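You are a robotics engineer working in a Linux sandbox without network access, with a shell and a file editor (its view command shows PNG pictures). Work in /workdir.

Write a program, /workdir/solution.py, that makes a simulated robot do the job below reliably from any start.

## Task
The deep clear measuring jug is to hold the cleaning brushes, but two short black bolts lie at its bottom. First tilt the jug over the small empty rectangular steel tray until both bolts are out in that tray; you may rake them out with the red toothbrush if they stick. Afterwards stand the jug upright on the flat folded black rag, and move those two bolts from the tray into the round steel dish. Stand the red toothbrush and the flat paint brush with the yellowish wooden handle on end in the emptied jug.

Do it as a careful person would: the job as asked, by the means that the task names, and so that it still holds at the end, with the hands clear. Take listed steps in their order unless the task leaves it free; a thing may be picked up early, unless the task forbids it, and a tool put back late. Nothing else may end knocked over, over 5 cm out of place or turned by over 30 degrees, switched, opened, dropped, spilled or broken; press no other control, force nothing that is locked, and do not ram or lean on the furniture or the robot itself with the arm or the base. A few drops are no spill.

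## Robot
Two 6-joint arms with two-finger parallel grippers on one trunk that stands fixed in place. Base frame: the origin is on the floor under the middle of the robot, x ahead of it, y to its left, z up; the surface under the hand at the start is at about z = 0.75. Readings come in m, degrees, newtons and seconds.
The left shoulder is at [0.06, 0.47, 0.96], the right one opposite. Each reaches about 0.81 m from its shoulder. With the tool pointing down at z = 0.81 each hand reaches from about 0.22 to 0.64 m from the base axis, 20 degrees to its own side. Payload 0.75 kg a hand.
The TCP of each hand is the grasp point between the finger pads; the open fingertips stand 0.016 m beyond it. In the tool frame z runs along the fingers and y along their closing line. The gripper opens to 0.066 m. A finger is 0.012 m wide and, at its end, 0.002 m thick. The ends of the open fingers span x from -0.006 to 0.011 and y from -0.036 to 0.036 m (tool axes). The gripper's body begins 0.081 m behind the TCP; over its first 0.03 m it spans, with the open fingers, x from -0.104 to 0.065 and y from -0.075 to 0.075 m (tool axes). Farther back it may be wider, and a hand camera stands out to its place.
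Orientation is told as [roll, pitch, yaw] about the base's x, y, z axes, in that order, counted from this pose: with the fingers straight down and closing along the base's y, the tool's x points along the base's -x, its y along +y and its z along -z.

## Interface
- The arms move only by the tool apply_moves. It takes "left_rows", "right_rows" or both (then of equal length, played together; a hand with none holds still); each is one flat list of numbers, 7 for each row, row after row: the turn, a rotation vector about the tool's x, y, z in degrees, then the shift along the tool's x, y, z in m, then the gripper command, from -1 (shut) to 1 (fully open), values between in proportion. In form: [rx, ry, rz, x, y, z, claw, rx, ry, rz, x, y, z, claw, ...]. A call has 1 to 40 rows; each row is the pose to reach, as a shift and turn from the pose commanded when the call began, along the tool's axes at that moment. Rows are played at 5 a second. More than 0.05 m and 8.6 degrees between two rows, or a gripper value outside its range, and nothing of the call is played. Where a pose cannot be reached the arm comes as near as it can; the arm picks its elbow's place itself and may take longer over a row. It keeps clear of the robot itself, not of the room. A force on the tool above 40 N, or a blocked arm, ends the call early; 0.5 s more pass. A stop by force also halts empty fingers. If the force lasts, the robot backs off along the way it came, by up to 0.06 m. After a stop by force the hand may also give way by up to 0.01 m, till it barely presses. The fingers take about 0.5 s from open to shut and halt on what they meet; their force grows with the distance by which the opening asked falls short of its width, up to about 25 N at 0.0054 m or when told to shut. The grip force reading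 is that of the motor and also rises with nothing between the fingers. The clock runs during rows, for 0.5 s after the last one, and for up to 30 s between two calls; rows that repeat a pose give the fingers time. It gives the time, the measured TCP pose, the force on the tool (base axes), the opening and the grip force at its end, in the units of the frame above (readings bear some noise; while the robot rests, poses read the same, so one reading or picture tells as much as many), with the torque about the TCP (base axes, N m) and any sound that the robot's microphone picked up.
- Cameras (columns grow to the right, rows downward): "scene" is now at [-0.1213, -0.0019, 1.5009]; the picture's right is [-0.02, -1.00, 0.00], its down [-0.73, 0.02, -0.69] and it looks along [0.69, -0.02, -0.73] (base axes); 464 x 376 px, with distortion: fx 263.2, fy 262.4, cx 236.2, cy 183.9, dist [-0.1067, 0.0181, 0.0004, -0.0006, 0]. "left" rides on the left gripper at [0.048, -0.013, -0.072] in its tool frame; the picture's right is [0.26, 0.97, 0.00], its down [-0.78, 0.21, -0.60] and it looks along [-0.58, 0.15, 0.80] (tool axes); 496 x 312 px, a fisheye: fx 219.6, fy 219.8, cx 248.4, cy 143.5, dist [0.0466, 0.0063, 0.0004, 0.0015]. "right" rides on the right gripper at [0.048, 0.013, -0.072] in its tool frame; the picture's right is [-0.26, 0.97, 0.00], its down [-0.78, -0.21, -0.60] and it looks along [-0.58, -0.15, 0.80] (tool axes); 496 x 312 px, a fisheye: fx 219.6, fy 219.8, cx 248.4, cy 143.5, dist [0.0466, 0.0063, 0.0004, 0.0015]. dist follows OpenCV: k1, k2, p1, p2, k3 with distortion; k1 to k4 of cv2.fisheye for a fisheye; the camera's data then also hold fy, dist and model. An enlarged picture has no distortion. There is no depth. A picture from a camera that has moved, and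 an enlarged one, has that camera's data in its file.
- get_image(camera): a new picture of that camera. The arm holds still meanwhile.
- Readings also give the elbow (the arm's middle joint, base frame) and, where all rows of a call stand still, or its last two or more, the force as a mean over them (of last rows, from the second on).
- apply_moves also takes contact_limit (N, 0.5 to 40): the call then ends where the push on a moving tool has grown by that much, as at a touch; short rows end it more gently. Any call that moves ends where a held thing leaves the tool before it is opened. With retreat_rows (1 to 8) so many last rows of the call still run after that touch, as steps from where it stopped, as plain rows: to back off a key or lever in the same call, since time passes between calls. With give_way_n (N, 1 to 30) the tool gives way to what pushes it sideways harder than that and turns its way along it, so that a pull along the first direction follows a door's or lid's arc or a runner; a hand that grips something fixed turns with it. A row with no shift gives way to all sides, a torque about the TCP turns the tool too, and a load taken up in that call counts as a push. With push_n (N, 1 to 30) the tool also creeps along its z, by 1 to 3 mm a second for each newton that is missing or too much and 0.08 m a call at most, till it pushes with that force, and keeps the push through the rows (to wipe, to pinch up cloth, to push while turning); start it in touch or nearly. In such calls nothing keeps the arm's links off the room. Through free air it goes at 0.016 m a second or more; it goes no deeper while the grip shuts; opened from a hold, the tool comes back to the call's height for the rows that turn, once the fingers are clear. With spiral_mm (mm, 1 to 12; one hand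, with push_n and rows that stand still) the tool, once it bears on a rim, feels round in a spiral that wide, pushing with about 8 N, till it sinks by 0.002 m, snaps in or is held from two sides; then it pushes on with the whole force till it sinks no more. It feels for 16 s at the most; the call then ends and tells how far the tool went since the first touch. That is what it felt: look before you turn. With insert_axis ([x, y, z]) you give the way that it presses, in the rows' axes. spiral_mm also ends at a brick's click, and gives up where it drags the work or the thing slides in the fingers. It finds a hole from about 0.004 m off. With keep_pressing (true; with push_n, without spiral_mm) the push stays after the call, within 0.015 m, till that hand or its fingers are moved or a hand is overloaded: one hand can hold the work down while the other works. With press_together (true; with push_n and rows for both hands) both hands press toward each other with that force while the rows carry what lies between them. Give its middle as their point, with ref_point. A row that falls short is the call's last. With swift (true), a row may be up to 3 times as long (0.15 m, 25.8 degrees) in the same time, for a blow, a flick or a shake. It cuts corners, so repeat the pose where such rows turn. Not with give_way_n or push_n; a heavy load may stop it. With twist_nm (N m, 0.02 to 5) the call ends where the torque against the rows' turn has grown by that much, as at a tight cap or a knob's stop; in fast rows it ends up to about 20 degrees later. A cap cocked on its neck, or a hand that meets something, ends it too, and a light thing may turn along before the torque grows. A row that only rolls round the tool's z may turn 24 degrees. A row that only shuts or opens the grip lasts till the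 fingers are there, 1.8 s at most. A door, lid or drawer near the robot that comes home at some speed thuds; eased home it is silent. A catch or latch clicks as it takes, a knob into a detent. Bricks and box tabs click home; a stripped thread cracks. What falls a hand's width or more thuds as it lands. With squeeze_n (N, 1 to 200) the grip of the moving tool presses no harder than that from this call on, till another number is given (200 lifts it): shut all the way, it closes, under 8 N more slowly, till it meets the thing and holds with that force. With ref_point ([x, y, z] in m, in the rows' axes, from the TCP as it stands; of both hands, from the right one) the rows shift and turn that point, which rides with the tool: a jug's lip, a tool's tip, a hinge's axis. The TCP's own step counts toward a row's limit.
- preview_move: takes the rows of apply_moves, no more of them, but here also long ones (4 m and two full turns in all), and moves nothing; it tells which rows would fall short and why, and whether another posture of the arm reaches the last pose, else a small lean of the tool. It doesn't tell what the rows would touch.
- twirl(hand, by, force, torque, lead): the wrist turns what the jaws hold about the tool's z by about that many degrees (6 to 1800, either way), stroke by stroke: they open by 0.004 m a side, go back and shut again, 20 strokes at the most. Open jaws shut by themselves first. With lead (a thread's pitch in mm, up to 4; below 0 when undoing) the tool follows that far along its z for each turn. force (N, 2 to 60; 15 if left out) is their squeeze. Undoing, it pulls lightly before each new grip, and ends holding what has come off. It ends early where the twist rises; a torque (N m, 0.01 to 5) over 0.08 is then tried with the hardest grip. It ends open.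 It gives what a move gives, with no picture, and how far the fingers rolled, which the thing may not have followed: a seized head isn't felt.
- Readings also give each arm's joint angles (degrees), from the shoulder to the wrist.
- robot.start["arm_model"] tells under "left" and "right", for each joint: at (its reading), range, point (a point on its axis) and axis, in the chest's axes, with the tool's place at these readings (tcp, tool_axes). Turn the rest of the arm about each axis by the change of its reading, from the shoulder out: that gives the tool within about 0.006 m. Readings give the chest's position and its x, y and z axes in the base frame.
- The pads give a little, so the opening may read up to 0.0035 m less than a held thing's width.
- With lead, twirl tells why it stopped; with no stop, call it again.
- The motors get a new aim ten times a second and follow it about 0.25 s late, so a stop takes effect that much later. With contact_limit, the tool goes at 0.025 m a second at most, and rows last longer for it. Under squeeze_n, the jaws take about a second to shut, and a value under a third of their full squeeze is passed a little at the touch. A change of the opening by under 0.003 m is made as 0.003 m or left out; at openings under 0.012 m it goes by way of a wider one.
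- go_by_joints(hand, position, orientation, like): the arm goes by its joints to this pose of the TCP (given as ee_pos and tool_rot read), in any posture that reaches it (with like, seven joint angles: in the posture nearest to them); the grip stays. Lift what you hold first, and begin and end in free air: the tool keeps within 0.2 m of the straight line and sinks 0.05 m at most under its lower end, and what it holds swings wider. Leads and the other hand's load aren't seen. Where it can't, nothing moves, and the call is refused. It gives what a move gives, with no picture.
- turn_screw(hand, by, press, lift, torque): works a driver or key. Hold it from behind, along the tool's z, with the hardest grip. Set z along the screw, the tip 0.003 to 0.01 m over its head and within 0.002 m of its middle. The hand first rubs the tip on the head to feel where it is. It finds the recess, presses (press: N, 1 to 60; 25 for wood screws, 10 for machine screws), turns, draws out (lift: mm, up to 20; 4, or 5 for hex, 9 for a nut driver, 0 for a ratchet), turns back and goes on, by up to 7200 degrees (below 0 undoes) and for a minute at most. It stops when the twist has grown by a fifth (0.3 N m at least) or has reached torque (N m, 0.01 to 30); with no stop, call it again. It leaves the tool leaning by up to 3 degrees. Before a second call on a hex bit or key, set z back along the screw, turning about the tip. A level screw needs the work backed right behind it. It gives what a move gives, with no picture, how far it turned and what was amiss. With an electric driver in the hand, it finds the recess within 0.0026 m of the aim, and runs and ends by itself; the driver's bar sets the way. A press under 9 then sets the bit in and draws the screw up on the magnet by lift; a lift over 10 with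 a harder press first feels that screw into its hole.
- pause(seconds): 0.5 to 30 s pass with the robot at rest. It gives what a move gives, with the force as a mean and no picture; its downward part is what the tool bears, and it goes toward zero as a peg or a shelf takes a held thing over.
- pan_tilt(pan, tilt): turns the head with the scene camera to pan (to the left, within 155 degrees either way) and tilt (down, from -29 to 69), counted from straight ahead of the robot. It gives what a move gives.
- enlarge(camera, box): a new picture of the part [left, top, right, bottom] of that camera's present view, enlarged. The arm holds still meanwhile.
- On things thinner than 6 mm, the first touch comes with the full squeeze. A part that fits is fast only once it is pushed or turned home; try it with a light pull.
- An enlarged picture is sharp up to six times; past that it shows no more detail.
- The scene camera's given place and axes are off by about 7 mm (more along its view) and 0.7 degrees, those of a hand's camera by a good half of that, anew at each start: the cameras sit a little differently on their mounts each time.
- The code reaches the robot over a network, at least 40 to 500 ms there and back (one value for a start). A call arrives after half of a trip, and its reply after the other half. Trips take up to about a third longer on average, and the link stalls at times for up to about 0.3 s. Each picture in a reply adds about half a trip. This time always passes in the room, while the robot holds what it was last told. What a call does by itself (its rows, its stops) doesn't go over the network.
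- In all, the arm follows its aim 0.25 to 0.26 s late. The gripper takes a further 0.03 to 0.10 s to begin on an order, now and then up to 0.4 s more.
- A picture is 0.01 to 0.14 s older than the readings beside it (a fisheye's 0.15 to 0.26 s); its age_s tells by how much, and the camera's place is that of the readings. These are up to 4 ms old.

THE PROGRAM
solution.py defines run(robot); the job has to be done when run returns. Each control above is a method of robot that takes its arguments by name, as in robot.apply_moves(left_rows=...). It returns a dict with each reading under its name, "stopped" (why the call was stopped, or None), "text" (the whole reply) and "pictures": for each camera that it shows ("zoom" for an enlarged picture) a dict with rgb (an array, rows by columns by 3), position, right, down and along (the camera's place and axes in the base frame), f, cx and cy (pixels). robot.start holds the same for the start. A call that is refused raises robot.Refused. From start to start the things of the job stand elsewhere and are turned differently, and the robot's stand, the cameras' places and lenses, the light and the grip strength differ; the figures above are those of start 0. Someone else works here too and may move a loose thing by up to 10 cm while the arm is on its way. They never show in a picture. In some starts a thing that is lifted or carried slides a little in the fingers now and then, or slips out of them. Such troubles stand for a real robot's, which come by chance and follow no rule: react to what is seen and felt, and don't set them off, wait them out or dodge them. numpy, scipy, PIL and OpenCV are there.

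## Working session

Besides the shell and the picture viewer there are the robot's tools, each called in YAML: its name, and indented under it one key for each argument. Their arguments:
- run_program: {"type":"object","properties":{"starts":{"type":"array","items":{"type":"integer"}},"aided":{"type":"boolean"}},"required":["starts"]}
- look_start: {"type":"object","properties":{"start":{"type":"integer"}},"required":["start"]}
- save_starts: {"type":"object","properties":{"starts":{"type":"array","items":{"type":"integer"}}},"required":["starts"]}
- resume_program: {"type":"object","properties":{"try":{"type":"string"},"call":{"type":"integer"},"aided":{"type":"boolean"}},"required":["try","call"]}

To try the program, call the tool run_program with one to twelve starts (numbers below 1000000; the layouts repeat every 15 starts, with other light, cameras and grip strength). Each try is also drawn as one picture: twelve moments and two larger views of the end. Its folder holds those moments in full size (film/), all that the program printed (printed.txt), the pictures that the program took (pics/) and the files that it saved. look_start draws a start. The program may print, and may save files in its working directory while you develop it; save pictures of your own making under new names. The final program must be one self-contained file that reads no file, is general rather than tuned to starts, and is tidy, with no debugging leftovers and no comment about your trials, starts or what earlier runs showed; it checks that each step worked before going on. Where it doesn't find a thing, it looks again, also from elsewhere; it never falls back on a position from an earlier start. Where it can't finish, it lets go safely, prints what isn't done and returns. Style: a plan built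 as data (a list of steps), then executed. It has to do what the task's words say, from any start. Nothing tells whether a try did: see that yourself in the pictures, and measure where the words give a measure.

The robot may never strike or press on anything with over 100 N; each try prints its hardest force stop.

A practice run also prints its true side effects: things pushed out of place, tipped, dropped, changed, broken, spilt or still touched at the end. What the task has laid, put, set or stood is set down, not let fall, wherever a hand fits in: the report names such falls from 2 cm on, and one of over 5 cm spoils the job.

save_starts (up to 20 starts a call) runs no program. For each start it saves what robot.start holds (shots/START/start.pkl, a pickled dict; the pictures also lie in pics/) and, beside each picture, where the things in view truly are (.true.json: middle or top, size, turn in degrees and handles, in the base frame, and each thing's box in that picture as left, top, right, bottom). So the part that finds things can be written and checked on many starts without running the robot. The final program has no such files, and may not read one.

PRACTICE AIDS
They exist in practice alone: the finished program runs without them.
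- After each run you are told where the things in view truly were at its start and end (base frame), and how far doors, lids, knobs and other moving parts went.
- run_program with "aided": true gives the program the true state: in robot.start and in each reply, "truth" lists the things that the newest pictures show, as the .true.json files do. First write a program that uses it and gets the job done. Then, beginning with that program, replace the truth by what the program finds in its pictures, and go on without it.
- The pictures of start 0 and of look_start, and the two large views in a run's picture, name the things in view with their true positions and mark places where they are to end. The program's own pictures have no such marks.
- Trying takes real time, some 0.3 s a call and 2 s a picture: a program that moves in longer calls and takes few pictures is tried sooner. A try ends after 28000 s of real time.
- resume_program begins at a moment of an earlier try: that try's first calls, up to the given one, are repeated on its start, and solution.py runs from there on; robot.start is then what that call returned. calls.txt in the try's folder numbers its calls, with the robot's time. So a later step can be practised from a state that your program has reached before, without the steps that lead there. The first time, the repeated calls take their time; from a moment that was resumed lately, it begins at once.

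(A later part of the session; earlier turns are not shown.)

```bash
cd /workdir && cat src/25_things.py src/27_shapes.py
```

```text
# ---------------------------------------------------------------- what the things look like

# Each probe compares a colour measure at one point of a thing with that at two points beside it.
Probes = namedtuple("Probes", "points tint full weight")
BRIGHT, RED, WOOD, EDGE, DARK, PALE = range(6)
TINTS = np.r_[np.eye(4), -np.eye(4)[[BRIGHT, WOOD]]].astype(np.float32)


def probes(here, sides, z, tint, full, weight):
    """Probes at points given in mm, with the offsets of their two neighbours."""
    here = np.array(here, float)
    flat = np.stack([here, here + sides[0], here + sides[1]], 1)
    ones = np.ones(len(here))
    return Probes(np.dstack([flat, z * np.ones(flat.shape[:2])]) * 1e-3, (ones * tint).astype(int),
                  ones * full, ones * weight / len(here))


def loop_probes(corners, count, offsets, *rest):
    """Probes round an anticlockwise outline; the three offsets count outward from it."""
    closed = np.array([*corners, corners[0]], float)
    marks = np.r_[0, np.cumsum(np.linalg.norm(np.diff(closed, axis=0), axis=1))]
    at = (np.arange(count) + 0.5) * marks[-1] / count
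    here, ahead, behind = (np.stack([np.interp(at + d, marks, c) for c in closed.T], 1) for d in (0, 1, -1))
    out = unit(ahead - behind)[:, ::-1] * [1, -1]
    return probes(here + offsets[0] * out, [(o - offsets[0]) * out for o in offsets[1:]], *rest)


def bar_probes(start, end, width, *rest):
    """Probes along the x axis that look to both sides of it."""
    return probes([[x, 0] for x in np.linspace(start, end, 5)], ([0, width], [0, -width]), *rest)


def joined(*parts, share=1.0):
    whole = Probes(*(np.concatenate(field) for field in zip(*parts)))
    return whole._replace(weight=share * whole.weight / whole.weight.sum())


def ring(radius, count=72):
    angles = np.linspace(0, 2 * np.pi, count, endpoint=False)
    return np.reshape(radius, (-1, 1)) * np.stack([np.cos(angles), np.sin(angles)], 1)


def rounded_box(half_x, half_y, radius):
    arc = ring(radius, 32) @ about_z(5.6)[:2, :2].T
    return arc + np.sign(arc) * [half_x - radius, half_y - radius]


# The jug's x axis points to its spout, that of a brush to its bristles, that of the rag to its wide part.
JUG_HEIGHT, JUG_FLOOR, JUG_LIP = 0.1445, 0.003, np.array([0.0702, 0.0, 0.1445])
JUG_RIM = ring(58.8 + 11.4 * np.exp(-(wrap(np.arange(0, 360, 5)) / 17.5) ** 2))
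RAG_OUTLINE = ((-33, 3), (-30, 24), (-97, 53), (-137, 25), (-97, -22), (-44, -26), (-31, -44), (5, -47),
               (38, -64), (76, -58), (96, -38), (130, -13), (138, 27), (126, 63), (58, 61))
RAG_MIDDLE = np.array([0.057, 0.0, 0.0])
BRUSHES = {"toothbrush": (-0.082, 0.081), "paint brush": (-0.075, 0.076)}       # x of the two ends
# the outline and the height of what other things can rest on
FLOORS = {"tray": (rounded_box(120, 81, 16), 0.002), "dish": (ring(62), 0.002), "rag": (RAG_OUTLINE, 0.006)}



def scale_probes():
    """Probes on the red strokes of the jug's scale."""
    heights = np.array([19.5, 35, 51, 65.5, 80, 93.5, 107, 120])[:, None]
    strokes = (50 + 0.06 * heights) * heading(72)[:2]
    return joined(probes(strokes, (0, 0), heights + [0, 4, -4], RED, 0.08, 1),
                  probes(strokes, (0, 6 * heading(-18)[:2]), heights + [0, 4, 0], RED, 0.08, 1), share=0.6)


def bolt_probes():
    axis = [[x, 0] for x in (-8, -4, 0, 4, 8)]
    return joined(*(probes(axis, sides, 5, DARK, 0.5, 1) for sides in ([[0, 8]] * 2, [[0, -8]] * 2, [[0, 8], [0, -8]])),
                  probes([[-8, 0], [8, 0]], [[[-8, 0], [8, 0]]] * 2, 5, DARK, 0.5, 1.5),
                  probes([[9, -4], [9, 4]], [[[0, -6], [0, 6]]] * 2, 5, DARK, 0.5, 0.7))


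# probes, the yaws worth trying, the step of the search and the least score of a find
Kind = namedtuple("Kind", "probes yaws step enough")
KINDS = {
    "jug": Kind(joined(loop_probes(JUG_RIM, 60, (0, -2.5, 2.5), 144.5, BRIGHT, 0.06, 2),
                       loop_probes(JUG_RIM, 30, (0, -5, 5), 144.5, EDGE, 0.4, 1),
                       loop_probes(ring(48), 20, (0, -3, 3), 3, BRIGHT, 0.04, 0.8), scale_probes()),
                np.arange(0, 360, 12), 0.0015, 0.3),
    "tray": Kind(joined(loop_probes(rounded_box(140.5, 102.5, 35), 40, (-3, 4, 7), 33, BRIGHT, 0.3, 2),
                        loop_probes(rounded_box(140.5, 102.5, 35), 20, (-6, -15, -17), 33, BRIGHT, 0.3, 1)),
                 np.arange(0, 180, 4), 0.003, 0.45),
    "dish": Kind(joined(loop_probes(ring(73.5), 48, (0, -8, 7), 40, EDGE, 0.5, 4),
                        loop_probes(ring(35), 12, (0, 60, 60), 2, BRIGHT, 0.3, 1)),
                 np.zeros(1), 0.0015, 0.45),
    "rag": Kind(joined(loop_probes(RAG_OUTLINE, 50, (-5, 7, 7), 6, DARK, 0.5, 1)), np.arange(0, 360, 6), 0.004, 0.5),
    "toothbrush": Kind(joined(bar_probes(-61, -31, 10, 7, RED, 0.35, 3),
                              probes([[-61, 0], [-31, 0]], [[[-9, 0], [9, 0]]] * 2, 7, RED, 0.3, 1),
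                              bar_probes(-15, 45, 9, 7, RED, 0.07, 1), bar_probes(-15, 45, 9, 7, BRIGHT, 0.2, 1),
                              probes([[46, 0]], ([16, 0], [26, 0]), 7, BRIGHT, 0.3, 0.5)),
                       np.arange(0, 360, 5), 0.002, 0.5),
    "paint brush": Kind(joined(bar_probes(-40, 0, 13, 7, WOOD, 0.12, 3), bar_probes(46, 66, 22, 7, WOOD, 0.12, 1),
                               bar_probes(-40, 0, 12, 7, BRIGHT, 0.3, 1), bar_probes(19, 38, 17, 7, BRIGHT, 0.3, 1),
                               probes([[19, 0], [29, 6], [29, -6], [38, 0]], ([-29, 0], [26, 0]), 7, PALE, 0.1, 1.5),
                               probes([[-41, 0], [11, 0]], [[[-8, 0], [8, 0]]] * 2, 7, WOOD, 0.12, 1.5),
                               probes([[10, -8], [10, 8]], [[[0, -8], [0, 8]]] * 2, 7, WOOD, 0.12, 1)),
                        np.arange(0, 360, 5), 0.002, 0.45),
    "bolt": Kind(bolt_probes(), np.arange(0, 360, 15), 0.0015, 0.5)}


# ---------------------------------------------------------------- finding them

def tally(samples, full):
    """What probes add to a score and to the share that was seen, from their three samples in a view."""
    value = np.tanh((samples[0] - np.maximum(samples[1], samples[2])) / full)
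    seen = value == value
    return np.where(seen, np.maximum(value, -0.3), 0), seen


def likeness(views, model, places, axes):
    """How well the views agree with a thing at each of many poses, up to one."""
    points = model.points.reshape(-1, 3) @ np.swapaxes(axes, 1, 2) + places[:, None]
    total, known = 0.0, 0.0
    for view in views:
        colours = pick_pixels(view.colours, view.project(points), border=np.nan).reshape(len(places), -1, 3, 4)
        value, seen = tally(np.einsum("pnkc,nc->kpn", colours, TINTS[model.tint]), model.full)
        total, known = total + value @ model.weight, known + seen @ model.weight
    return total / np.maximum(known, 0.7)


def refine(views, model, pose, shift, swing, about=np.zeros(3), first=1000):
    """The pose nearby that fits the views best, and its score.

    Shift and swing give the doubt along and about the thing's own axes, in m and degrees.
    """
    chance = np.random.default_rng(0)
    free = np.r_[shift, swing] > 0
    middle, spread = np.zeros(free.sum()), np.diag(np.r_[shift, swing][free] ** 2)

    def placed(changes):
        full = np.zeros((len(changes), 6))
        full[:, free] = changes
        turns = Rotation.from_rotvec(full[:, 3:], degrees=True).as_matrix()
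        return pose(full[:, :3] + about - turns @ about), pose.R @ turns

    best = middle[None]
    for share in (1, 2, 3, 4, 4, 4):
        changes = np.r_[best, chance.multivariate_normal(middle, spread, first // share)]
        best = changes[np.argsort(-likeness(views, model, *placed(changes)))[:12]]
        middle, spread = best.mean(0), 1.5 * np.cov(best.T) + 0.05 * spread
    places, axes = placed(best[:1])
    return Pose(places[0], axes[0]), likeness(views, model, places, axes)[0]


def score_map(views, kind, grid, z):
    """For each cell of the grid the best score of an upright thing there, and its yaw."""
    level = np.ptp(kind.probes.points[..., 2], axis=1) == 0
    model, step = Probes(*(field[level] for field in kind.probes)), grid.step
    edge = int(np.abs(model.points[..., :2]).max() * 1.5 / step) + 1
    wide = Grid((grid.xs[0] - edge * step, grid.xs[-1] + (edge + 0.5) * step,
                 grid.ys[0] - edge * step, grid.ys[-1] + (edge + 0.5) * step), step)
    keys = list(zip(model.points[:, 0, 2], model.tint))
    flats = [{(height, tint): pick_pixels(view.colours @ TINTS[tint], view.project(wide.points(z + height)), border=np.nan)
              for height, tint in set(keys)} for view in views]
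    rows, columns = grid.shape
    best, yaws = np.full(grid.shape, -1.0), np.zeros(grid.shape)
    for yaw in kind.yaws:
        cells = np.round((model.points @ about_z(yaw).T)[..., :2] / step).astype(int) + edge
        total, known = np.zeros((2, *grid.shape), np.float32)
        for flat, (key, three, full, weight) in itertools.product(flats, zip(keys, cells, model.full, model.weight)):
            value, seen = tally([flat[key][i:i + rows, j:j + columns] for i, j in three], np.float32(full))
            total += np.float32(weight) * value
            known += np.float32(weight) * seen
        score = total / np.maximum(known, 0.7)
        yaws[score > best] = yaw
        best = np.maximum(best, score)
    return best, yaws


def search(views, name, grid, z=TABLE, allowed=True, count=3):
    """The likeliest poses of an upright thing within the grid, each with its score, the best one first."""
    kind = KINDS[name]
    scores, yaws = score_map(views, kind, grid, z)
    scores = np.where(allowed, scores, -1.0)
    swing = kind.yaws[1] / 2 if len(kind.yaws) > 1 else 0
    found = []
    for _ in range(count):
        row, column = np.unravel_index(scores.argmax(), grid.shape)
        cv2.circle(scores, (int(column), int(row)), 4, -1.0, -1)
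        rough = lying(*grid.place(row, column), yaws[row, column], z)
        found.append(refine(views, kind.probes, rough, (grid.step, grid.step, 0), (0, 0, swing)))
    return sorted(found, key=lambda find: -find[1])


# ---------------------------------------------------------------- solid shapes, as clouds of points

BEAM_FRONT, BEAM_TOP = 0.187, 0.84          # the beam that carries the arms
TIP = np.array([0.0045, 0.0, 0.016])        # between the fingertips, in tool axes


def loft(sections, spacing):
    """Points on the skin that joins outlines given in mm, each with its height."""
    rings = [np.c_[outline, np.full(len(outline), z)] for outline, z in sections]

    def between(a, b):
        return np.linspace(a, b, int(np.linalg.norm(b - a, axis=-1).max() / spacing) + 2)

    skin = np.concatenate([between(a, b) for a, b in zip(rings, rings[1:])])
    points = np.concatenate([between(skin[:, k - 1], skin[:, k]).reshape(-1, 3) for k in range(skin.shape[1])])
    return 1e-3 * points[np.unique(np.round(points / spacing), axis=0, return_index=True)[1]]


def square(x0, x1, y0, y1):
    return np.array([[x0, y0], [x1, y0], [x1, y1], [x0, y1]], float)


def block(x0, x1, y0, y1, z0, z1, spacing):
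    return loft([(square(x0, x1, y0, y1), z) for z in (z0, z1)], spacing)


# height, x range, and inner and outer face of a finger
FINGER = loft([(square(*outline), z) for z, *outline in (
    (16, -1, 10, 0, 2), (0, -7, 12, 1.4, 9), (-20, -15, 17, 3, 18), (-40, -24, 21, 4.8, 27),
    (-52, -27, 28, 5.8, 28), (-75, -20, 20, 7.7, 28))], 4)
HAND_BODY = (block(-22, 22, -76, 76, -73, -100, 10), block(20, 66, -26, 26, -70, -105, 10),
             block(-115, -20, -22, 22, -92, -138, 10), block(-40, 40, -40, 40, -100, -235, 16))


def hand_parts(opening):
    return [(FINGER + [0, opening / 2, 0]) * [1, side, 1] for side in (-1, 1)] + list(HAND_BODY)


def hand_outline(opening):
    return np.concatenate(hand_parts(opening))


JUG_HANDLE = np.r_[block(-90, -58, -10, 10, 129, 139, 3), block(-101, -90, -10, 10, 25, 135, 3)]
SOLIDS = {
    "jug": np.r_[loft([(ring(50), 0), (ring(58), 130), (JUG_RIM, 144.5)], 3), JUG_HANDLE],
    "tray": loft([(rounded_box(*size), z) for z, *size in (
        (3, 115, 76, 12), (8, 120, 81, 16), (33, 128, 90, 24), (33, 140.5, 102.5, 35))], 2),
    "dish": loft([(ring(60), 2), (ring(72), 38), (ring(75), 41)], 3),
    "rag": loft([(np.array(RAG_OUTLINE[:6]), z) for z in (0, 14)], 4),
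    "toothbrush": np.r_[block(-82, 53, -5, 5, 0, 9, 3), block(53, 81, -6, 6, 0, 15, 3)],
    "paint brush": np.r_[block(-75, 0, -8, 8, 0, 9, 3), block(0, 76, -14, 14, 0, 9, 3)],
    "bolt": np.r_[block(-11.5, 6, -3.5, 3.5, 0, 8, 2), block(6, 11.5, -5.5, 5.5, 0, 11, 2)]}


class Room:
    """Tells how far points are from the beam and from things, given as pairs of a name and a pose."""

    def __init__(self, things):
        self.tree = KDTree(np.concatenate([np.zeros((1, 3))] + [pose(SOLIDS[name]) for name, pose in things]))

    def clearance(self, points, enough=0.015):
        beam = np.maximum(points[:, 0] - BEAM_FRONT, points[:, 2] - BEAM_TOP).min()
        return min(beam, enough, self.tree.query(points, distance_upper_bound=enough)[0].min())


def rests_on(name, pose, points):
    """Which of the points lie over the floor of the tray, the dish or the rag."""
    corners = np.array(FLOORS[name][0], np.float32)
    local = 1e3 * pose.inverse()(points)[..., :2]
    inside = [cv2.pointPolygonTest(corners, (x, y), False) >= 0 for x, y in local.reshape(-1, 2)]
    return np.reshape(inside, local.shape[:-1])
```

```bash
cd /workdir && cat src/30_arm.py src/50_rig.py
```

```text
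# ---------------------------------------------------------------- arms

JOINTS = [0, 1, 3, 4, 5, 6]                 # the readings that belong to real joints
FULL_OPENING = 0.066


class Linkage:
    """Kinematics of one arm: a waist, two links in a plane and a ball wrist."""

    def __init__(self, model, chest):
        point = np.array(model["point"], float)
        self.sense = float(np.sign(model["axis"][0][2]))
        self.shoulder = np.array(chest) + point[1]
        upper = point[3] - point[1]
        self.upper = np.linalg.norm(upper)
        self.fore = np.linalg.norm(point[5] - point[3])
        self.hand = np.linalg.norm(np.array(model["tcp"]) - point[5])
        outward = upper @ heading(self.sense * model["at"][0])
        self.kink = math.degrees(math.atan2(outward, upper[2])) - model["at"][1]
        self.low, self.high = np.array(model["range"], float)[JOINTS].T

    def joints_at(self, q):
        """Elbow, wrist and the pose of the tool."""
        plane = about_z(self.sense * q[0])
        elbow = self.shoulder + self.upper * (plane @ about_y(q[1] + self.kink))[:, 2]
        fore = plane @ about_y(q[1] + q[2])
        wrist = elbow + self.fore * fore[:, 2]
        R = fore @ about_z(self.sense * q[3]) @ about_y(q[4]) @ about_z(self.sense * q[5])
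        return elbow, wrist, Pose(wrist + self.hand * R[:, 2], R)

    def forward(self, q):
        return self.joints_at(q)[2]

    def place_wrist(self, wrist):
        """The first three joints, or None beyond a nearly stretched arm."""
        way = wrist - self.shoulder
        cosine = (way @ way - self.upper ** 2 - self.fore ** 2) / (2 * self.upper * self.fore)
        if abs(cosine) > 0.99:
            return None
        bend = math.acos(cosine)
        lift = (math.atan2(math.hypot(way[0], way[1]), way[2])
                - math.atan2(self.fore * math.sin(bend), self.upper + self.fore * cosine))
        return np.array([self.sense * bearing(way), math.degrees(lift) - self.kink,
                         math.degrees(bend) + self.kink])

    def inverse(self, pose):
        """Joint angles with the wrist bent downward, or None."""
        q = self.place_wrist(pose.p - self.hand * pose.R[:, 2])
        if q is None:
            return None
        M = (about_z(self.sense * q[0]) @ about_y(q[1] + q[2])).T @ pose.R
        return np.array([*q, self.sense * bearing(M[:, 2]), math.degrees(math.acos(np.clip(M[2, 2], -1, 1))),
                         self.sense * bearing([-M[2, 0], M[2, 1]])])


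class Arm:
    """Moves one arm in calibrated coordinates and keeps track of what it was told."""

    def __init__(self, rig, name):
        self.rig, self.name = rig, name
        self.links = Linkage(rig.reading["arm_model"][name], rig.reading["chest position"])
        self.errors = np.zeros(15)          # joint zeros, base place, camera place, camera turn
        self.told = self.read_pose
        self.claw = 1.0

    @property
    def read_pose(self):
        reading = self.rig.reading
        R = Rotation.from_euler("xyz", reading[self.name + "_tool_rot"], degrees=True).as_matrix()
        return Pose(reading[self.name + "_ee_pos"], R @ aim(0))

    @property
    def angles(self):
        return np.array(self.rig.reading[self.name + "_joint angles"], float)[JOINTS]

    @property
    def opening(self):
        return self.rig.reading[self.name + "_gripper_width"]

    @property
    def pose(self):
        return self.corrected(self.angles, self.read_pose, self.errors)

    def corrected(self, angles, read, errors):
        """Where the tool really is at these readings."""
        change = self.links.forward(angles + errors[:6]) @ self.links.forward(angles).inverse()
        return (change @ read).shifted(errors[6:9] * 1e-3)

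    def camera_pose(self, angles, read, given, errors):
        """Where the hand camera really is, from the pose given with its picture."""
        mount = read.inverse() @ given
        mount = Pose(mount.p + errors[9:12] * 1e-3, turn(errors[12:15]) @ mount.R)
        return self.corrected(angles, read, errors) @ mount

    def solve(self, pose):
        """Joint readings at which the tool really has this pose, or None."""
        q = self.links.inverse(pose.shifted(-self.errors[6:9] * 1e-3))
        return None if q is None else q - self.errors[:6]

    def slack(self, poses):
        """Degrees left to a joint's limit or to a straight joint along a chain of poses; below zero if out of reach."""
        angles = []
        for pose in poses:
            angles.append(self.solve(pose))
            if angles[-1] is None:
                return -90.0
        q, links = np.array(angles), self.links
        if np.abs(np.diff(q, axis=0)).max(initial=0) > 60:
            return -90.0
        return min((q - links.low).min(), (links.high - q).min(), q[:, 4].min() - 15, q[:, 2].min() - links.kink - 13)

    def angles_for(self, pose):
        q = self.solve(pose)
        if q is None:
            raise Trouble(f"the {self.name} hand cannot reach {pose.p.round(2)}")
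        return q

    def play(self, orders, **options):
        """Sends poses as rows. Raises Trouble if the robot stops on the way."""
        for first in range(0, len(orders), 40):
            part = orders[first:first + 40]
            back = self.told.inverse()
            rows = [[*turn_vector((back @ o).R), *(back @ o).p, self.claw] for o in part]
            reply = self.rig.call("apply_moves", **{self.name + "_rows": np.ravel(rows).tolist()}, **options)
            self.told = part[-1]
            if reply["stopped"] or self.told.gap(self.read_pose)[0] > 0.04:
                self.told = self.read_pose
                raise Trouble(f"the {self.name} arm was stopped: {reply['stopped']}")

    def run_through(self, orders, speed, spin):
        """Plays a chain of poses at so many m and degrees a row, with a soft start and end."""
        chain = [self.told, *orders]
        gaps = np.array([a.gap(b) for a, b in zip(chain, chain[1:])])
        marks = np.r_[0.0, np.cumsum(np.maximum(gaps[:, 0] / speed, gaps[:, 1] / spin) + 1e-6)]
        count = int(marks[-1] + 2) if marks[-1] > 1 else 1
        steps = np.minimum(1.0, 0.5 * np.minimum(np.arange(count) + 1, count - np.arange(count)))
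        rows = []
        for mark in np.cumsum(steps) * marks[-1] / steps.sum():
            k = min(np.searchsorted(marks, mark), len(chain) - 1)
            rows.append(chain[k - 1].toward(chain[k], (mark - marks[k - 1]) / (marks[k] - marks[k - 1])))
        self.play(rows + rows[-1:])

    def follow(self, poses, speed=0.03, spin=7.0):
        steps = in_steps([self.pose, *poses])[1:]
        self.run_through([self.links.forward(self.angles_for(pose)) for pose in steps], speed, spin)

    def nudge(self, target, speed=0.01):
        """Adds what the tool still lacks to the order, so that the joints' lag is kept."""
        now = self.pose
        self.run_through([Pose(self.told.p + target.p - now.p, target.R @ now.R.T @ self.told.R)], speed, 5.0)

    def settle(self, target, within=0.0015, tries=4):
        """Nudges the tool until it rests at the target."""
        for _ in range(tries):
            distance, angle = self.pose.gap(target)
            if distance < within and angle < 1.2:
                break
            self.nudge(target)

    def lifted(self, pose, floor, outline):
        """The pose raised until the outline is over the floor, and drawn in as far as reach demands."""
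        pose = pose.raised(max(0.0, floor - pose(outline)[:, 2].min()))
        way = pose.p - self.links.hand * pose.R[:, 2] - self.links.shoulder - self.errors[6:9] * 1e-3
        room = math.sqrt(max((0.99 * (self.links.upper + self.links.fore)) ** 2 - way[2] ** 2, 0.0))
        return pose.shifted(min(0.0, room - math.hypot(*way[:2])) * heading(bearing(way)))

    def route(self, target, floor, outline):
        """Poses that lead up over the floor, across by turning each wrist joint evenly, and down to the target."""
        links, ends = self.links, [self.lifted(pose, floor, outline) for pose in (self.pose, target)]
        start, end = (self.angles_for(pose) for pose in ends)
        first, last = links.joints_at(start)[1], links.joints_at(end)[1]
        across = []
        for share in np.linspace(0, 1, 25):
            wrist, q = first + share * (last - first), start + share * (end - start)
            for _ in range(4):
                placed = links.place_wrist(wrist)
                if placed is not None:
                    q[:3] = placed
                pose = links.forward(q + self.errors[:6]).shifted(self.errors[6:9] * 1e-3)
                wrist = wrist + UP * max(0.0, floor - pose(outline)[:, 2].min())
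            across.append(pose)
        return [*across, target]

    def travel(self, target, floor, outline):
        self.follow(self.route(target, floor, outline), 0.04, 8.0)

    def set_opening(self, width):
        self.claw = float(np.clip(2 * width / FULL_OPENING - 1, -1, 1))
        self.play([self.told] * 3)


# ---------------------------------------------------------------- the robot as a whole

CRUISE = TABLE + 0.20                       # an empty hand travels above this height
JOINT_BOX = 0.04 * np.array(list(itertools.product((-1, 1), repeat=3)))


class Rig:
    """Both arms and the three cameras, in one calibrated frame."""

    def __init__(self, robot):
        self.robot = robot
        self.reading = dict(robot.start)
        self.arms = {name: Arm(self, name) for name in HANDS}
        self.head_error = np.zeros(6)
        self.wide = {name: View(robot.start["pictures"][name]) for name in ("scene", *HANDS)}
        self.mounts = {name: self.arms[name].read_pose.inverse() @ self.wide[name].pose for name in HANDS}

    def call(self, control, **arguments):
        try:
            reply = getattr(self.robot, control)(**arguments)
        except self.robot.Refused as refusal:
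            raise Trouble(f"{control} was refused: {refusal}") from refusal
        self.reading.update(reply)
        return reply

    def picture(self, camera, box=None):
        if box is None:
            return self.call("get_image", camera=camera)["pictures"][camera]
        return self.call("enlarge", camera=camera, box=box)["pictures"]["zoom"]

    def eye(self, camera, given=None):
        """The calibrated pose of a camera."""
        if camera == "scene":
            return adjusted(given or self.wide[camera].pose, self.head_error)
        arm = self.arms[camera]
        return arm.camera_pose(arm.angles, arm.read_pose, arm.read_pose @ self.mounts[camera], arm.errors)

    def look(self, camera, points=None):
        """A calibrated view: the whole picture, or an enlargement that holds the points."""
        box = None
        if points is not None:
            box = View(self.wide[camera].picture, self.eye(camera)).box(points)
        view = View(self.picture(camera, box), self.eye(camera))
        for arm in self.arms.values():
            parts = [arm.pose(part) for part in hand_parts(arm.opening)]
            if camera == "scene":
                joints = [arm.links.shoulder, *arm.links.joints_at(arm.angles)[:2]]
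                parts += [np.r_[a + JOINT_BOX, b + JOINT_BOX] for a, b in zip(joints, joints[1:])]
            for part in parts if camera == "scene" else parts[:2] * (camera == arm.name):
                view.hide(part)
        return view

    def park(self, name):
        """Takes an empty hand to its own side, out of the head camera's way."""
        arm = self.arms[name]
        rest = Pose(arm.links.shoulder + [0.2, -0.16 * arm.links.sense, 0.14], aim(-35 * arm.links.sense))
        if arm.pose.gap(rest)[0] > 0.03:
            arm.travel(rest, CRUISE, hand_outline(arm.opening))

    def survey(self):
        """Enlarged head views that together cover the bench."""
        x0, x1, y0, y1 = BENCH
        xs, ys = (x0, 0.5, x1), np.linspace(y0, y1, 4)
        return [self.look("scene", [[x, y, TABLE] for x in xs[i:i + 2] for y in ys[j:j + 2]])
                for i in range(2) for j in range(3)]

    def calibration_shots(self, name, stations):
        arm, shots = self.arms[name], []
        sense = arm.links.sense
        for x, y, z, azimuth, lean in stations:
            arm.travel(Pose([x, y * sense, z], aim(azimuth * sense, lean)), CRUISE - 0.01, hand_outline(arm.opening))
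            self.call("pause", seconds=0.5)
            shots.append(Shot(arm, arm.angles, arm.read_pose, View(self.picture(name))))
        self.park(name)
        return shots

    def calibrate(self):
        """Measures the errors of arms and cameras. Returns the survey in the calibrated frame."""
        self.call("pan_tilt", pan=0.0, tilt=55.0)
        for name in HANDS:
            self.park(name)
        self.wide["scene"] = View(self.picture("scene"))
        views, shots = self.survey(), []
        for stations in CALIBRATION_STATIONS:
            for name in HANDS:
                shots += self.calibration_shots(name, stations)
            shifts = {name: find_camera_shift([s for s in shots if s.arm.name == name], arm.opening)
                      for name, arm in self.arms.items()}
            head_error, errors, support = calibrate(views, shots, shifts)
            if all(sum(n >= 30 for n, s in zip(support, shots) if s.arm.name == name) >= 3 for name in HANDS):
                self.head_error = head_error
                for name, arm in self.arms.items():
                    arm.errors = errors[name]
                return [View(view.picture, self.eye("scene")) for view in views]
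        raise Trouble("the hand cameras do not recognise the bench")


# x, y, z, azimuth and lean of the right hand; mirrored for the left. The second set is a reserve.
CALIBRATION_STATIONS = (
    ((0.52, -0.30, 0.97, 30, 5), (0.42, -0.20, 0.97, 100, 10), (0.30, -0.05, 0.97, 20, 0),
     (0.36, -0.12, 0.98, 170, -15), (0.33, -0.22, 0.97, 60, -20)),
    ((0.45, -0.10, 0.98, 40, 0), (0.55, -0.40, 0.98, 70, 0), (0.30, -0.15, 0.97, 0, 0),
     (0.40, -0.25, 0.98, 130, 0)))
```

```bash
cd /workdir && cat src/60_planning.py; cat dev/hook.py build.sh dev/data.py dev/show.py dev/p2.py
```

```text
# ---------------------------------------------------------------- grasps and ways

Grasp = namedtuple("Grasp", "pose opening cost")            # the tool's pose in the thing's own axes
Way = namedtuple("Way", "poses cost")                       # poses of the tool from the approach to the aim
Hold = namedtuple("Hold", "arm name grasp")
HOVER = 0.045                               # a hand looks once more from this far over its aim


def fingertips_at(point, axes):
    return Pose(point - axes @ TIP, axes)


def resting_grasp(x, axes, opening, cost):
    """A grasp of a flat thing at x along it, with the fingers down on what it lies on."""
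    pose = fingertips_at([x, 0.0, 0.0], axes)
    return Grasp(pose.raised(-pose(np.concatenate(hand_parts(opening)[:2]))[:, 2].min()), opening, cost)


def jug_grasps():
    """Pinches of the wall: the jug hangs upright from them, and the wall's curve keeps it from turning."""
    for round_by, way, lean, roll in itertools.product((0, -30, 30), (1, -1), (45, 25), (180, 0)):
        axes = turn([-3.4, 0, 0]) @ aim(90 - 90 * way, lean, roll)
        pinch = fingertips_at([way * lean * 0.00045, 0.055, JUG_HEIGHT - 0.030], axes)
        for side in (0, 180):
            yield Grasp(lying(0, 0, side + round_by, 0) @ pinch, 0.038, 0.2 * (roll == 0) + 0.2 * (lean < 45))


def brush_grasps():
    for lean, sideways in itertools.product((35, 45, 25), (0, -10, 10)):
        cost = abs(lean - 35) / 50 + abs(sideways) / 15
        yield resting_grasp(-0.051, turn([sideways, 0, 0]) @ aim(0, lean), 0.032, cost)
    for x, lean, sideways, roll in itertools.product((-0.04, -0.015), (0, -20, 15), (0, -10, 10), (0, 180)):
        yield resting_grasp(x, turn([sideways, 0, 0]) @ aim(0, lean, roll), 0.03, 1 + abs(sideways) / 15)


def bolt_grasps():
    for askew, opening, cost in ((0, 0.028, 0), (0, 0.02, 0.3), (25, 0.028, 0.5), (-25, 0.028, 0.5), (90, 0.036, 0.8)):
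        for lean, roll in itertools.product((0, -20, 20, -35, 35), (0, 180)):
            yield resting_grasp(0.0, aim(askew, lean, roll), opening, cost + abs(lean) / 60)


GRASPS = {"jug": list(jug_grasps()), "bolt": list(bolt_grasps()), **dict.fromkeys(BRUSHES, list(brush_grasps()))}


def from_above(pose, height=HOVER, cost=0.0):
    return Way([pose.raised(h) for h in np.linspace(height, 0, int(height / 0.03) + 2)], cost)


def pouring_ways(tray, grasp, most):
    """Ways to tip the jug over its spout by so many degrees, the lip low over the tray."""
    if grasp.R[0, 2] < 0.3 or abs(grasp.R[0, 1]) > 0.35:
        return
    for azimuth in range(0, 360, 15):
        lip = tray.p - 0.03 * heading(azimuth)
        poses = []
        for tilt in np.linspace(0, most, 10):
            axes = about_z(azimuth) @ about_y(tilt)
            height = np.interp(tilt, (0, 25, 60, 90, 110), (0.205, 0.18, 0.12, 0.05, 0.03))
            poses.append(Pose(lip + height * UP - axes @ JUG_LIP, axes) @ grasp)
        yield Way(poses, 0.3 * abs(math.sin(math.radians(azimuth - tray.yaw))))


def rag_ways(rag, grasp):
    """Ways to stand the jug on the middle of the rag's wide part."""
    for yaw in range(0, 360, 15):
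        yield from_above(lying(*rag(RAG_MIDDLE)[:2], yaw, TABLE + FLOORS["rag"][1]) @ grasp)


def basin_ways(basin):
    """Ways to bring the fingertips down to the floor of the dish or the tray."""
    for lean, azimuth, roll in itertools.product((0, 20, 30, 40, 48, 56), range(-60, 61, 15), (0, -45, 45)):
        for ahead, aside in itertools.product((-0.01, 0.01), (0, -0.02, 0.02)):
            spot = basin.p + about_z(azimuth) @ [ahead, aside, 0.010]
            yield from_above(fingertips_at(spot, aim(azimuth, lean, roll)), 0.05, lean / 100 + abs(roll) / 200)


def standing(name, foot, toward, lean, facing):
    """The pose of a brush on its bristles, leaning toward one azimuth and with its upper side to another."""
    axes = turn(lean * heading(toward + 90)) @ about_z(facing) @ about_y(90)
    return Pose(foot - axes @ [BRUSHES[name][1], 0.0, 0.0045], axes)


def jug_ways(jug, name, grasp):
    """Ways to lower a brush into the jug until its bristles nearly touch the floor."""
    for gap, facing, turned in itertools.product((0.004, 0.012), range(0, 360, 15), (0, -60, 60, -120, 120, 180)):
        for lean, shift in ((15, 0.008), (15, 0.022), (5, -0.015)):
            foot = jug.p + (JUG_FLOOR + gap) * UP - shift * heading(facing + turned)
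            pose = standing(name, foot, facing + turned, lean, facing) @ grasp
            yield from_above(pose, JUG_HEIGHT + 0.02, 40 * gap + 15 * abs(shift - 0.008))


def spare_spots(name, room):
    """Free places that both hands can reach, in the order in which they are liked."""
    spots = [lying(x, y, yaw) for x in (0.36, 0.42, 0.30) for y in (0.0, 0.07, -0.07, -0.14, 0.14)
             for yaw in range(0, 360, 30)]
    return [spot for spot in spots if room.clearance(spot(SOLIDS[name][::5]), 0.03) >= 0.03]


def carried(name, grasp):
    """The hand and what it holds, in tool axes."""
    load = SOLIDS[name]
    return np.r_[hand_outline(grasp.opening), grasp.pose.inverse()(load[::len(load) // 600 + 1])]


def best_way(arm, ways, outline, room):
    """The way with the most room in the joints and round the outline, and its merit; None if there is none."""
    body = np.concatenate(HAND_BODY)[::3]
    rated = [(min(slack, 20) / 20 - way.cost, way) for way in ways if (slack := arm.slack(way.poses[::-1])) > 4]
    best, chosen = -np.inf, None
    for ease, way in sorted(rated, key=lambda pair: -pair[0]):
        clear = 0.012
        for pose in way.poses[::-1]:
            if clear < 0.003 or ease + clear / 0.012 <= best:
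                break
            clear = min(clear, room.clearance(pose(outline), 0.012), pose(body)[:, 2].min() - TABLE - 0.008)
        if clear >= 0.003 and ease + clear / 0.012 > best:
            best, chosen = ease + clear / 0.012, way
    return chosen, best


def possible_holds(arms, name, pose, room):
    """The holds with which a thing at this pose can be taken, each with its merit, the best one first."""
    holds = []
    for arm, grasp in itertools.product(arms, GRASPS[name]):
        way, merit = best_way(arm, [from_above(pose @ grasp.pose, cost=grasp.cost)], hand_outline(grasp.opening), room)
        if way:
            holds.append((merit, Hold(arm, name, grasp)))
    return sorted(holds, key=lambda pair: -pair[0])


class Chooser:
    """Chooses how to take a thing so that it can go one of the given ways, if need be by way of a spare spot."""

    def __init__(self, arms, name, ways, room):
        self.arms, self.name, self.ways, self.room = arms, name, ways, room
        self.outlook = {}

    def finish(self, hold):
        key = hold.arm.name, id(hold.grasp)
        if key not in self.outlook:
            self.outlook[key] = best_way(hold.arm, self.ways(hold.grasp.pose), carried(self.name, hold.grasp), self.room)[1]
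        return self.outlook[key]

    def direct(self, pose):
        """The best hold that does the job from this pose, or None."""
        best, chosen = -np.inf, None
        for merit, hold in possible_holds(self.arms, self.name, pose, self.room):
            if merit + 1.7 > best and merit + self.finish(hold) > best:
                best, chosen = merit + self.finish(hold), hold
        return chosen

    def detour(self, holds):
        """One of the holds and a way to a spot from where the job can be done."""
        for spot in spare_spots(self.name, self.room):
            for hold in holds:
                way, merit = best_way(hold.arm, [from_above(spot @ hold.grasp.pose)], carried(self.name, hold.grasp), self.room)
                if merit > 1.4:
                    if self.direct(spot):
                        return hold, way
                    break
        raise Trouble(f"no hand can take the {self.name} where it has to go")




# ---- development only
import pickle as _pk, time as _time
_LOG=[]
np.set_printoptions(suppress=True,linewidth=200,precision=3)
_call=Rig.call
def _logged(self,control,**a):
    r=_call(self,control,**a); _logged.n+=1
    if control in('apply_moves','go_by_joints'):
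        for h in HANDS:
            if h+'_rows' in a or a.get('hand')==h:
                arm=self.arms[h]; P=arm.pose
                print(f"  #{_logged.n} t={r['clock']} {h[0]} n={len(a.get(h+'_rows',[]))//7} p={P.p.round(4)} z={P.R[:,2].round(2)} q={arm.angles.round()} w={r[h+'_gripper_width']} gf={r[h+'_finger_force']} F={r[h+'_ft_force']}",
                      *[l for l in r['text'].split('\n') if not l.startswith(('left_','right_','chest','head','clock','left joints','right joints'))])
    if r.get('pictures'):
        cam=a['camera']; pic=next(iter(r['pictures'].values())); e=self.eye(cam)
        _LOG.append(dict(n=_logged.n,cam=cam,pic=pic,eye=(e.p,e.R),truth=r.get('truth'),tag=_logged.tag,
                         read={k:v for k,v in self.reading.items() if k not in('pictures','truth','text')},
                         errors={h:x.errors.copy() for h,x in self.arms.items()},head=self.head_error.copy()))
    return r
_logged.n=0; _logged.tag=''
Rig.call=_logged
_calibrate=calibrate
def calibrate(views,shots,shifts):
    t=_time.process_time(); out=_calibrate(views,shots,shifts)
    print('shifts',shifts,'\nhead',out[0].round(2),'\nright',out[1]['right'].round(2),'\nleft',out[1]['left'].round(2),'\nsupport',out[2],'cpu',round(_time.process_time()-t,1))
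    return out
def _save(): _pk.dump(_LOG,open('log.pkl','wb'))
import builtins as _b
_out=None
def print(*a,**k):
    global _out
    if _out is None: _out=open('out.txt','w')
    _b.print(*a,**k,file=_out,flush=True)
#!/bin/bash
# build.sh            -> final file;  build.sh extra.py ... -> with development hooks
cd /workdir
if [ $# -eq 0 ]; then cat src/*.py > solution.py; else cat src/*.py dev/hook.py "$@" > solution.py; fi
cat src/*.py > dev/sol.py
python3 -m py_compile solution.py
import sys,pickle,glob; sys.path.insert(0,'/workdir'); sys.path.insert(0,'/workdir/dev')
from sol import *
from mont import mont
np.set_printoptions(suppress=True,linewidth=200,precision=3)
SURV=['runs/007_start0']+[f'runs/008_start{s}' for s in (2,3,5,6,7,8,10,11,13)]
def log(run): return pickle.load(open(f'/workdir/{run}/log.pkl','rb'))
def survey(run):
    L=log(run); given=View(L[0]['pic']).pose
    head=next((e['head'] for e in L if np.any(e['head'])),np.zeros(6))
    eye=adjusted(given,head)
    return [View(e['pic'],eye) for e in L[1:7]], L[0]['truth']
def view_of(e): return View(e['pic'],Pose(*e['eye']))
def up(im): return np.ascontiguousarray(im[::-1,::-1])
def rect(view,pose,ra,rb,res,grid=0.01,gain=1,A=(1,0,0),B=(0,1,0),lab=2):
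    a=np.arange(ra[0],ra[1],res); b=np.arange(rb[1],rb[0],-res)
    P=pose(a[None,:,None]*np.array(A)+b[:,None,None]*np.array(B))
    im=pick_pixels(view.rgb,view.project(P),cv2.INTER_CUBIC)
    if gain!=1:
        m=np.median(im[im.sum(2)>0]); im=np.clip((im.astype(float)-m)*gain+128,0,255).astype(np.uint8)
    im=np.ascontiguousarray(im)
    if grid:
        for x in np.arange(np.ceil(ra[0]/grid),ra[1]/grid):
            px=int(round((x*grid-ra[0])/res))
            if x%lab==0: cv2.putText(im,str(int(round(x*grid*1000))),(px-8,10),0,0.35,(255,255,0))
            for y in np.arange(np.ceil(rb[0]/grid),rb[1]/grid):
                py=int(round((rb[1]-y*grid)/res)); cv2.circle(im,(px,py),1,(0,255,0) if x and y else (255,0,0),-1)
                if y%lab==0: cv2.putText(im,str(int(round(y*grid*1000))),(0,py+4),0,0.35,(255,255,0))
    return im
def true(T,name):
    return [t for t in T if t['name']==name]
def draw(v,pts,scale=2,c=(255,0,0),im=None,r=1):
    if im is None: im=cv2.resize(v.rgb,None,fx=scale,fy=scale,interpolation=cv2.INTER_CUBIC)
    for u in v.project(pts):
        if np.abs(u).max()<5000: cv2.circle(im,tuple(np.round((u+0.5)*scale-0.5).astype(int)),r,c,-1)
    return im
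def boost(v,g=2.5):
    v2=View(dict(v.picture),v.pose); m=np.median(v.rgb); v2.rgb=np.clip((v.rgb.astype(float)-m)*g+128,0,255).astype(np.uint8); return v2
def fake_arms():
    class R: reading=pickle.load(open('/workdir/shots/0/start.pkl','rb'))
    return {h:Arm(R,h) for h in HANDS}
# show.py run cols scale [tag-regex] [cam]
from data import *
import re
run=glob.glob(f'/workdir/runs/{sys.argv[1]}*')[0][9:]; L=log(run); ims=[]
pat=sys.argv[4] if len(sys.argv)>4 else '.'; cam=sys.argv[5] if len(sys.argv)>5 else None
for e in L:
    if re.search(pat,f"{e['tag']}#{e['n']}#") and e['tag'] and (cam is None or e['cam'] in cam):
        im=e['pic']['rgb'].copy(); cv2.putText(im,f"{e['n']} {e['tag']}",(3,14),0,0.55,(255,255,0),1); ims.append(im)
print(len(ims)); mont(ims,int(sys.argv[2]),'/workdir/v/a.png',float(sys.argv[3]))
from data import *
import time,json
arms=list(fake_arms().values())
NAMES={'jug':'measuring jug','tray':'small steel tray','dish':'steel parts dish','rag':'folded dark rag','toothbrush':'old toothbrush','paint brush':'parts brush'}
def layout(s):
    T=json.load(open(glob.glob(f'/workdir/shots/{s}/**/*scene*.true.json',recursive=True)[0]))
    if isinstance(T,dict): T=T.get('things',T)
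    th={}
    for n in NAMES:
        t=true(T,NAMES[n])[0]; c=np.array(t['centre']); y=t['yaw']
        if n=='jug': c=c-0.015*heading(y); y+=180
        if n=='tray': y+=90
        th[n]=lying(c[0],c[1],y)
    return th
def desc(h):
    z=h.grasp.pose.R[:,2]; return f"{h.arm.name[0]} z={z.round(2)} p={(h.grasp.pose.p*1e3).round()} up={h.grasp.pose.R[2,0]>0:d}"
def plan(th,name,ways,hold=None):
    t0=time.time(); room=Room([(n,p) for n,p in th.items() if n!=name]); ch=Chooser(arms,name,ways,room); out=''
    if hold:
        h=hold if ch.finish(hold)>-9 else None; hs=[hold]
    else:
        h=ch.direct(th[name]); hs=[x for _,x in possible_holds(arms,name,th[name],room)]
    if not h:
        h0,w=ch.detour(hs); th[name]=w.poses[-1]@h0.grasp.pose.inverse(); out=f'DETOUR {desc(h0)} -> {th[name].p[:2]} {th[name].yaw:.0f} '; h=ch.direct(th[name])
    w,m=best_way(h.arm,ways(h.grasp.pose),carried(name,h.grasp),room); P=w.poses[-1]@h.grasp.pose.inverse()
    pm=[m for m,x in possible_holds([h.arm],name,th[name],room) if x.grasp is h.grasp]
    print(f"   {name[:5]} {out}{desc(h)} pick {pm and round(pm[0],1)} fin {m:.1f} cost {w.cost:.2f} toolz {w.poses[-1].R[:,2].round(1)} {time.time()-t0:.0f}s")
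    return h,P
if __name__=='__main__':
  for s in map(int,sys.argv[1:]):
    th=layout(s); print(s)
    try:
        h,P=plan(th,'jug',lambda g:pouring_ways(th['tray'],g,125))
        h,th['jug']=plan(th,'jug',lambda g:rag_ways(th['rag'],g),h)
        th['bolt']=th['tray']@lying(0.03,0.05,40,0.002); h,th['bolt']=plan(th,'bolt',lambda g:basin_ways(th['dish']))
        for b in BRUSHES: h,th[b]=plan(th,b,lambda g:jug_ways(th['jug'],b,g))
    except Trouble as e: print('   TROUBLE',e)
```

```bash
cd /workdir && cat src/40_calibration.py
```

```text
# ---------------------------------------------------------------- calibration

Shot = namedtuple("Shot", "arm angles read view")
SCENE_SPREAD = np.array([6, 6, 7, 0.5, 0.5, 0.5])
ARM_SPREAD = np.array([0.5, 0.5, 0.5, 2.5, 2.5, 3.0, 4, 4, 4, 4, 4, 4, 0.3, 0.3, 0.3])
GRAIN_GRID = Grid(BENCH, 0.0015)


def fingertip_edges(opening):
    """Points on the outline of both fingertips, and the outline's direction, in tool axes."""
    points, directions = [], []
    for side in (-1, 1):
        near, far = np.array([[0.0094, side * opening / 2, 0.016], [-0.0011, side * opening / 2, 0.016]])
        for start, way, shares in ((near, [0.15, side * 0.6, -1], np.linspace(0.003, 0.02, 8)),
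                                   (near, far - near, np.linspace(0.2, 0.8, 8)),
                                   (far, [-0.18, 0, -1], np.linspace(0.003, 0.025, 8))):
            points += [start + share * np.array(way) for share in shares]
            directions += [unit(way)] * len(shares)
    return np.array(points), np.array(directions)


def image_normals(view, points, directions):
    pixels = view.project(points)
    along = unit(view.project(points + 1e-4 * directions) - pixels)
    return pixels, np.stack([-along[..., 1], along[..., 0]], -1)


def find_camera_shift(shots, opening):
    """How far the hand camera sits off its given place, in mm, judged by the fingertips in its view."""
    grey = blur(np.percentile([s.view.log_grey for s in shots], 80, axis=0).astype(np.float32), 0.7)
    view = View(shots[0].view.picture, shots[0].read.inverse() @ shots[0].view.pose)
    points, directions = fingertip_edges(opening)

    def steps(shifts, offsets):
        pixels, normals = image_normals(view, points - 1e-3 * shifts[:, None], directions)
        there = pixels[:, :, None] + offsets[:, None] * normals[:, :, None]
        ahead, behind = (pick_pixels(grey, (there + s * normals[:, :, None]).reshape(len(shifts), -1, 2))
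                         for s in (1.0, -1.0))
        return pixels, normals, np.abs(ahead - behind).reshape(there.shape[:3])

    trials = np.array(list(itertools.product(np.arange(-14, 14.1), np.arange(-14, 14.1), np.arange(-15, 16, 1.5))))
    shift = trials[np.minimum(steps(trials, np.zeros(1))[2], 0.4).sum((1, 2)).argmax()]
    offsets = np.arange(-3, 3.01, 0.1)
    for _ in range(2):
        pixels, normals, strength = (a[0] for a in steps(shift[None], offsets))
        edge = pixels + offsets[strength.argmax(1), None] * normals
        shift = least_squares(lambda s: ((view.project(points - 1e-3 * s) - edge) * normals).sum(1),
                              shift, loss="soft_l1", f_scale=0.5).x
    return shift


def bench_grain(view):
    """The fine mottle of the bare bench as seen from above, with strong edges left out."""
    grid = GRAIN_GRID
    grey, known = view.flatten(view.log_grey, grid, TABLE)
    way = grid.points(TABLE) - view.pose.p
    known &= (way ** 2).sum(2) / (view.pose.p[2] - TABLE) < 0.0045 * view.focal[0]
    known &= grey > np.log(45.0)
    mask = known.astype(np.float32)
    rough = np.abs(blur_within(grey, mask, 1.2) - blur_within(grey, mask, 4)) > 0.06
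    edges = cv2.morphologyEx(rough.astype(np.uint8) & known, cv2.MORPH_OPEN, np.ones((2, 2), np.uint8))
    mask *= 1 - cv2.dilate(edges, disc(3))
    grain = blur_within(grey, mask, 1.2) - blur_within(grey, mask, 4)
    return grain / np.sqrt(blur_within(grain * grain, mask, 4) + 0.004 ** 2) * mask, mask


def grain_map(views):
    total, weight = 0.0, 1e-6
    for view in views:
        grain, mask = bench_grain(view)
        total, weight = total + grain * mask, weight + mask
    return (total / weight).astype(np.float32)


def match_grain(bench, view, reach):
    """Pairs of a ray of the view, in camera axes, and the point of the bench map that it shows."""
    half = 14
    grain, mask = bench_grain(view)
    cover = cv2.blur(mask, (2 * half + 1, 2 * half + 1))
    edge, pairs = half + reach, []
    for i, j in itertools.product(*(range(edge, n - edge, 11) for n in grain.shape)):
        if cover[i, j] < 0.7:
            continue
        fit = cv2.matchTemplate(bench[i - edge:i + edge + 1, j - edge:j + edge + 1],
                                grain[i - half:i + half + 1, j - half:j + half + 1], cv2.TM_CCOEFF_NORMED)
        _, best, _, (b, a) = cv2.minMaxLoc(fit)
        if best > 0.45 and 0 < a < 2 * reach and 0 < b < 2 * reach:
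            da = (fit[a + 1, b] - fit[a - 1, b]) / (4 * best - 2 * (fit[a + 1, b] + fit[a - 1, b]) + 1e-9)
            db = (fit[a, b + 1] - fit[a, b - 1]) / (4 * best - 2 * (fit[a, b + 1] + fit[a, b - 1]) + 1e-9)
            pairs.append([i, j, i + a + da - reach, j + b + db - reach])
    pairs = np.array(pairs).reshape(-1, 4)
    seen, mapped = (np.c_[GRAIN_GRID.place(*pairs[:, k:k + 2].T), np.full(len(pairs), TABLE)] for k in (0, 2))
    return (seen - view.pose.p) @ view.pose.R, mapped


def adjusted(pose, change):
    """A pose shifted by three mm values and turned by three degree values."""
    return Pose(pose.p + change[:3] * 1e-3, turn(change[3:6]) @ pose.R)


def agreeing_pairs(pose, rays, mapped):
    """Keeps the largest set of pairs that one small correction of the camera pose explains."""
    def misses(change):
        camera = adjusted(pose, change)
        return (meet_level(camera.p, rays @ camera.R.T) - mapped)[:, :2] * 1e3

    if len(rays) < 15:
        return rays[:0], mapped[:0]
    spread = np.array([15, 15, 15, 3, 3, 4.0])
    first = misses(np.zeros(6))
    slope = np.stack([(misses(0.01 * axis) - first) / 0.01 for axis in np.eye(6)], -1)
    chance, guesses = np.random.default_rng(0), []
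    for _ in range(600):
        three = chance.choice(len(rays), 3, replace=False)
        guesses.append(np.linalg.lstsq(np.r_[slope[three].reshape(6, 6), np.diag(1 / spread)],
                                       np.r_[-first[three].ravel(), np.zeros(6)], rcond=None)[0])
    change = max(guesses, key=lambda g: np.exp(-((first + slope @ g) ** 2).sum(1) / 10).sum())
    for limit in (6.0, 3.5, 2.5):
        good = np.linalg.norm(misses(change), axis=1) < limit
        change = least_squares(lambda c: np.r_[misses(c)[good].ravel(), c / spread], change).x
    good &= good.sum() >= 15
    return rays[good], mapped[good]


def calibrate(scene_views, shots, camera_shifts):
    """Errors of the head camera and of each arm that make all pictures of the bench agree.

    Returns them with the number of pairs in each shot that they explain.
    """
    bench, eye = grain_map(scene_views), scene_views[0].pose
    blocks = {name: slice(6 + 15 * k, 21 + 15 * k) for k, name in enumerate(HANDS)}
    spread, expected = np.r_[SCENE_SPREAD, ARM_SPREAD, ARM_SPREAD], np.zeros(36)
    for name, shift in camera_shifts.items():
        expected[blocks[name]][9:12], spread[blocks[name]][9:12] = shift, 0.7

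    def camera(shot, x):
        return shot.arm.camera_pose(shot.angles, shot.read, shot.view.pose, x[blocks[shot.arm.name]])

    def on_map(shot, x):
        return eye @ adjusted(eye, x[:6]).inverse() @ camera(shot, x)

    def misses(shot, rays, mapped, x):
        hand, head = camera(shot, x), adjusted(eye, x[:6])
        there = meet_level(head.p, (mapped - eye.p) @ eye.R @ head.R.T)
        return (meet_level(hand.p, rays @ hand.R.T) - there)[:, :2] * 1e3

    def cost(x, pairs, softness):
        parts = [(x - expected) / spread]
        for shot, (rays, mapped) in zip(shots, pairs):
            miss = misses(shot, rays, mapped, x)
            damped = miss / np.sqrt(1 + (miss ** 2).sum(1, keepdims=True) / softness ** 2)
            parts.append(damped.ravel() * 4 / math.sqrt(len(rays) + 30))
        return np.concatenate(parts)

    x = expected.copy()
    for reach in (40, 10, 6):
        views = [View(shot.view.picture, on_map(shot, x)) for shot in shots]
        pairs = [agreeing_pairs(view.pose, *match_grain(bench, view, reach)) for view in views]
        for softness in (30.0, 6.0, 2.0) if reach > 10 else (2.0,):
            x = least_squares(cost, x, args=(pairs, softness), x_scale=spread, ftol=1e-5).x
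    support = [int((np.linalg.norm(misses(shot, *pair, x), axis=1) < 3.0).sum()) for shot, pair in zip(shots, pairs)]
    return x[:6], {name: x[block] for name, block in blocks.items()}, support
```

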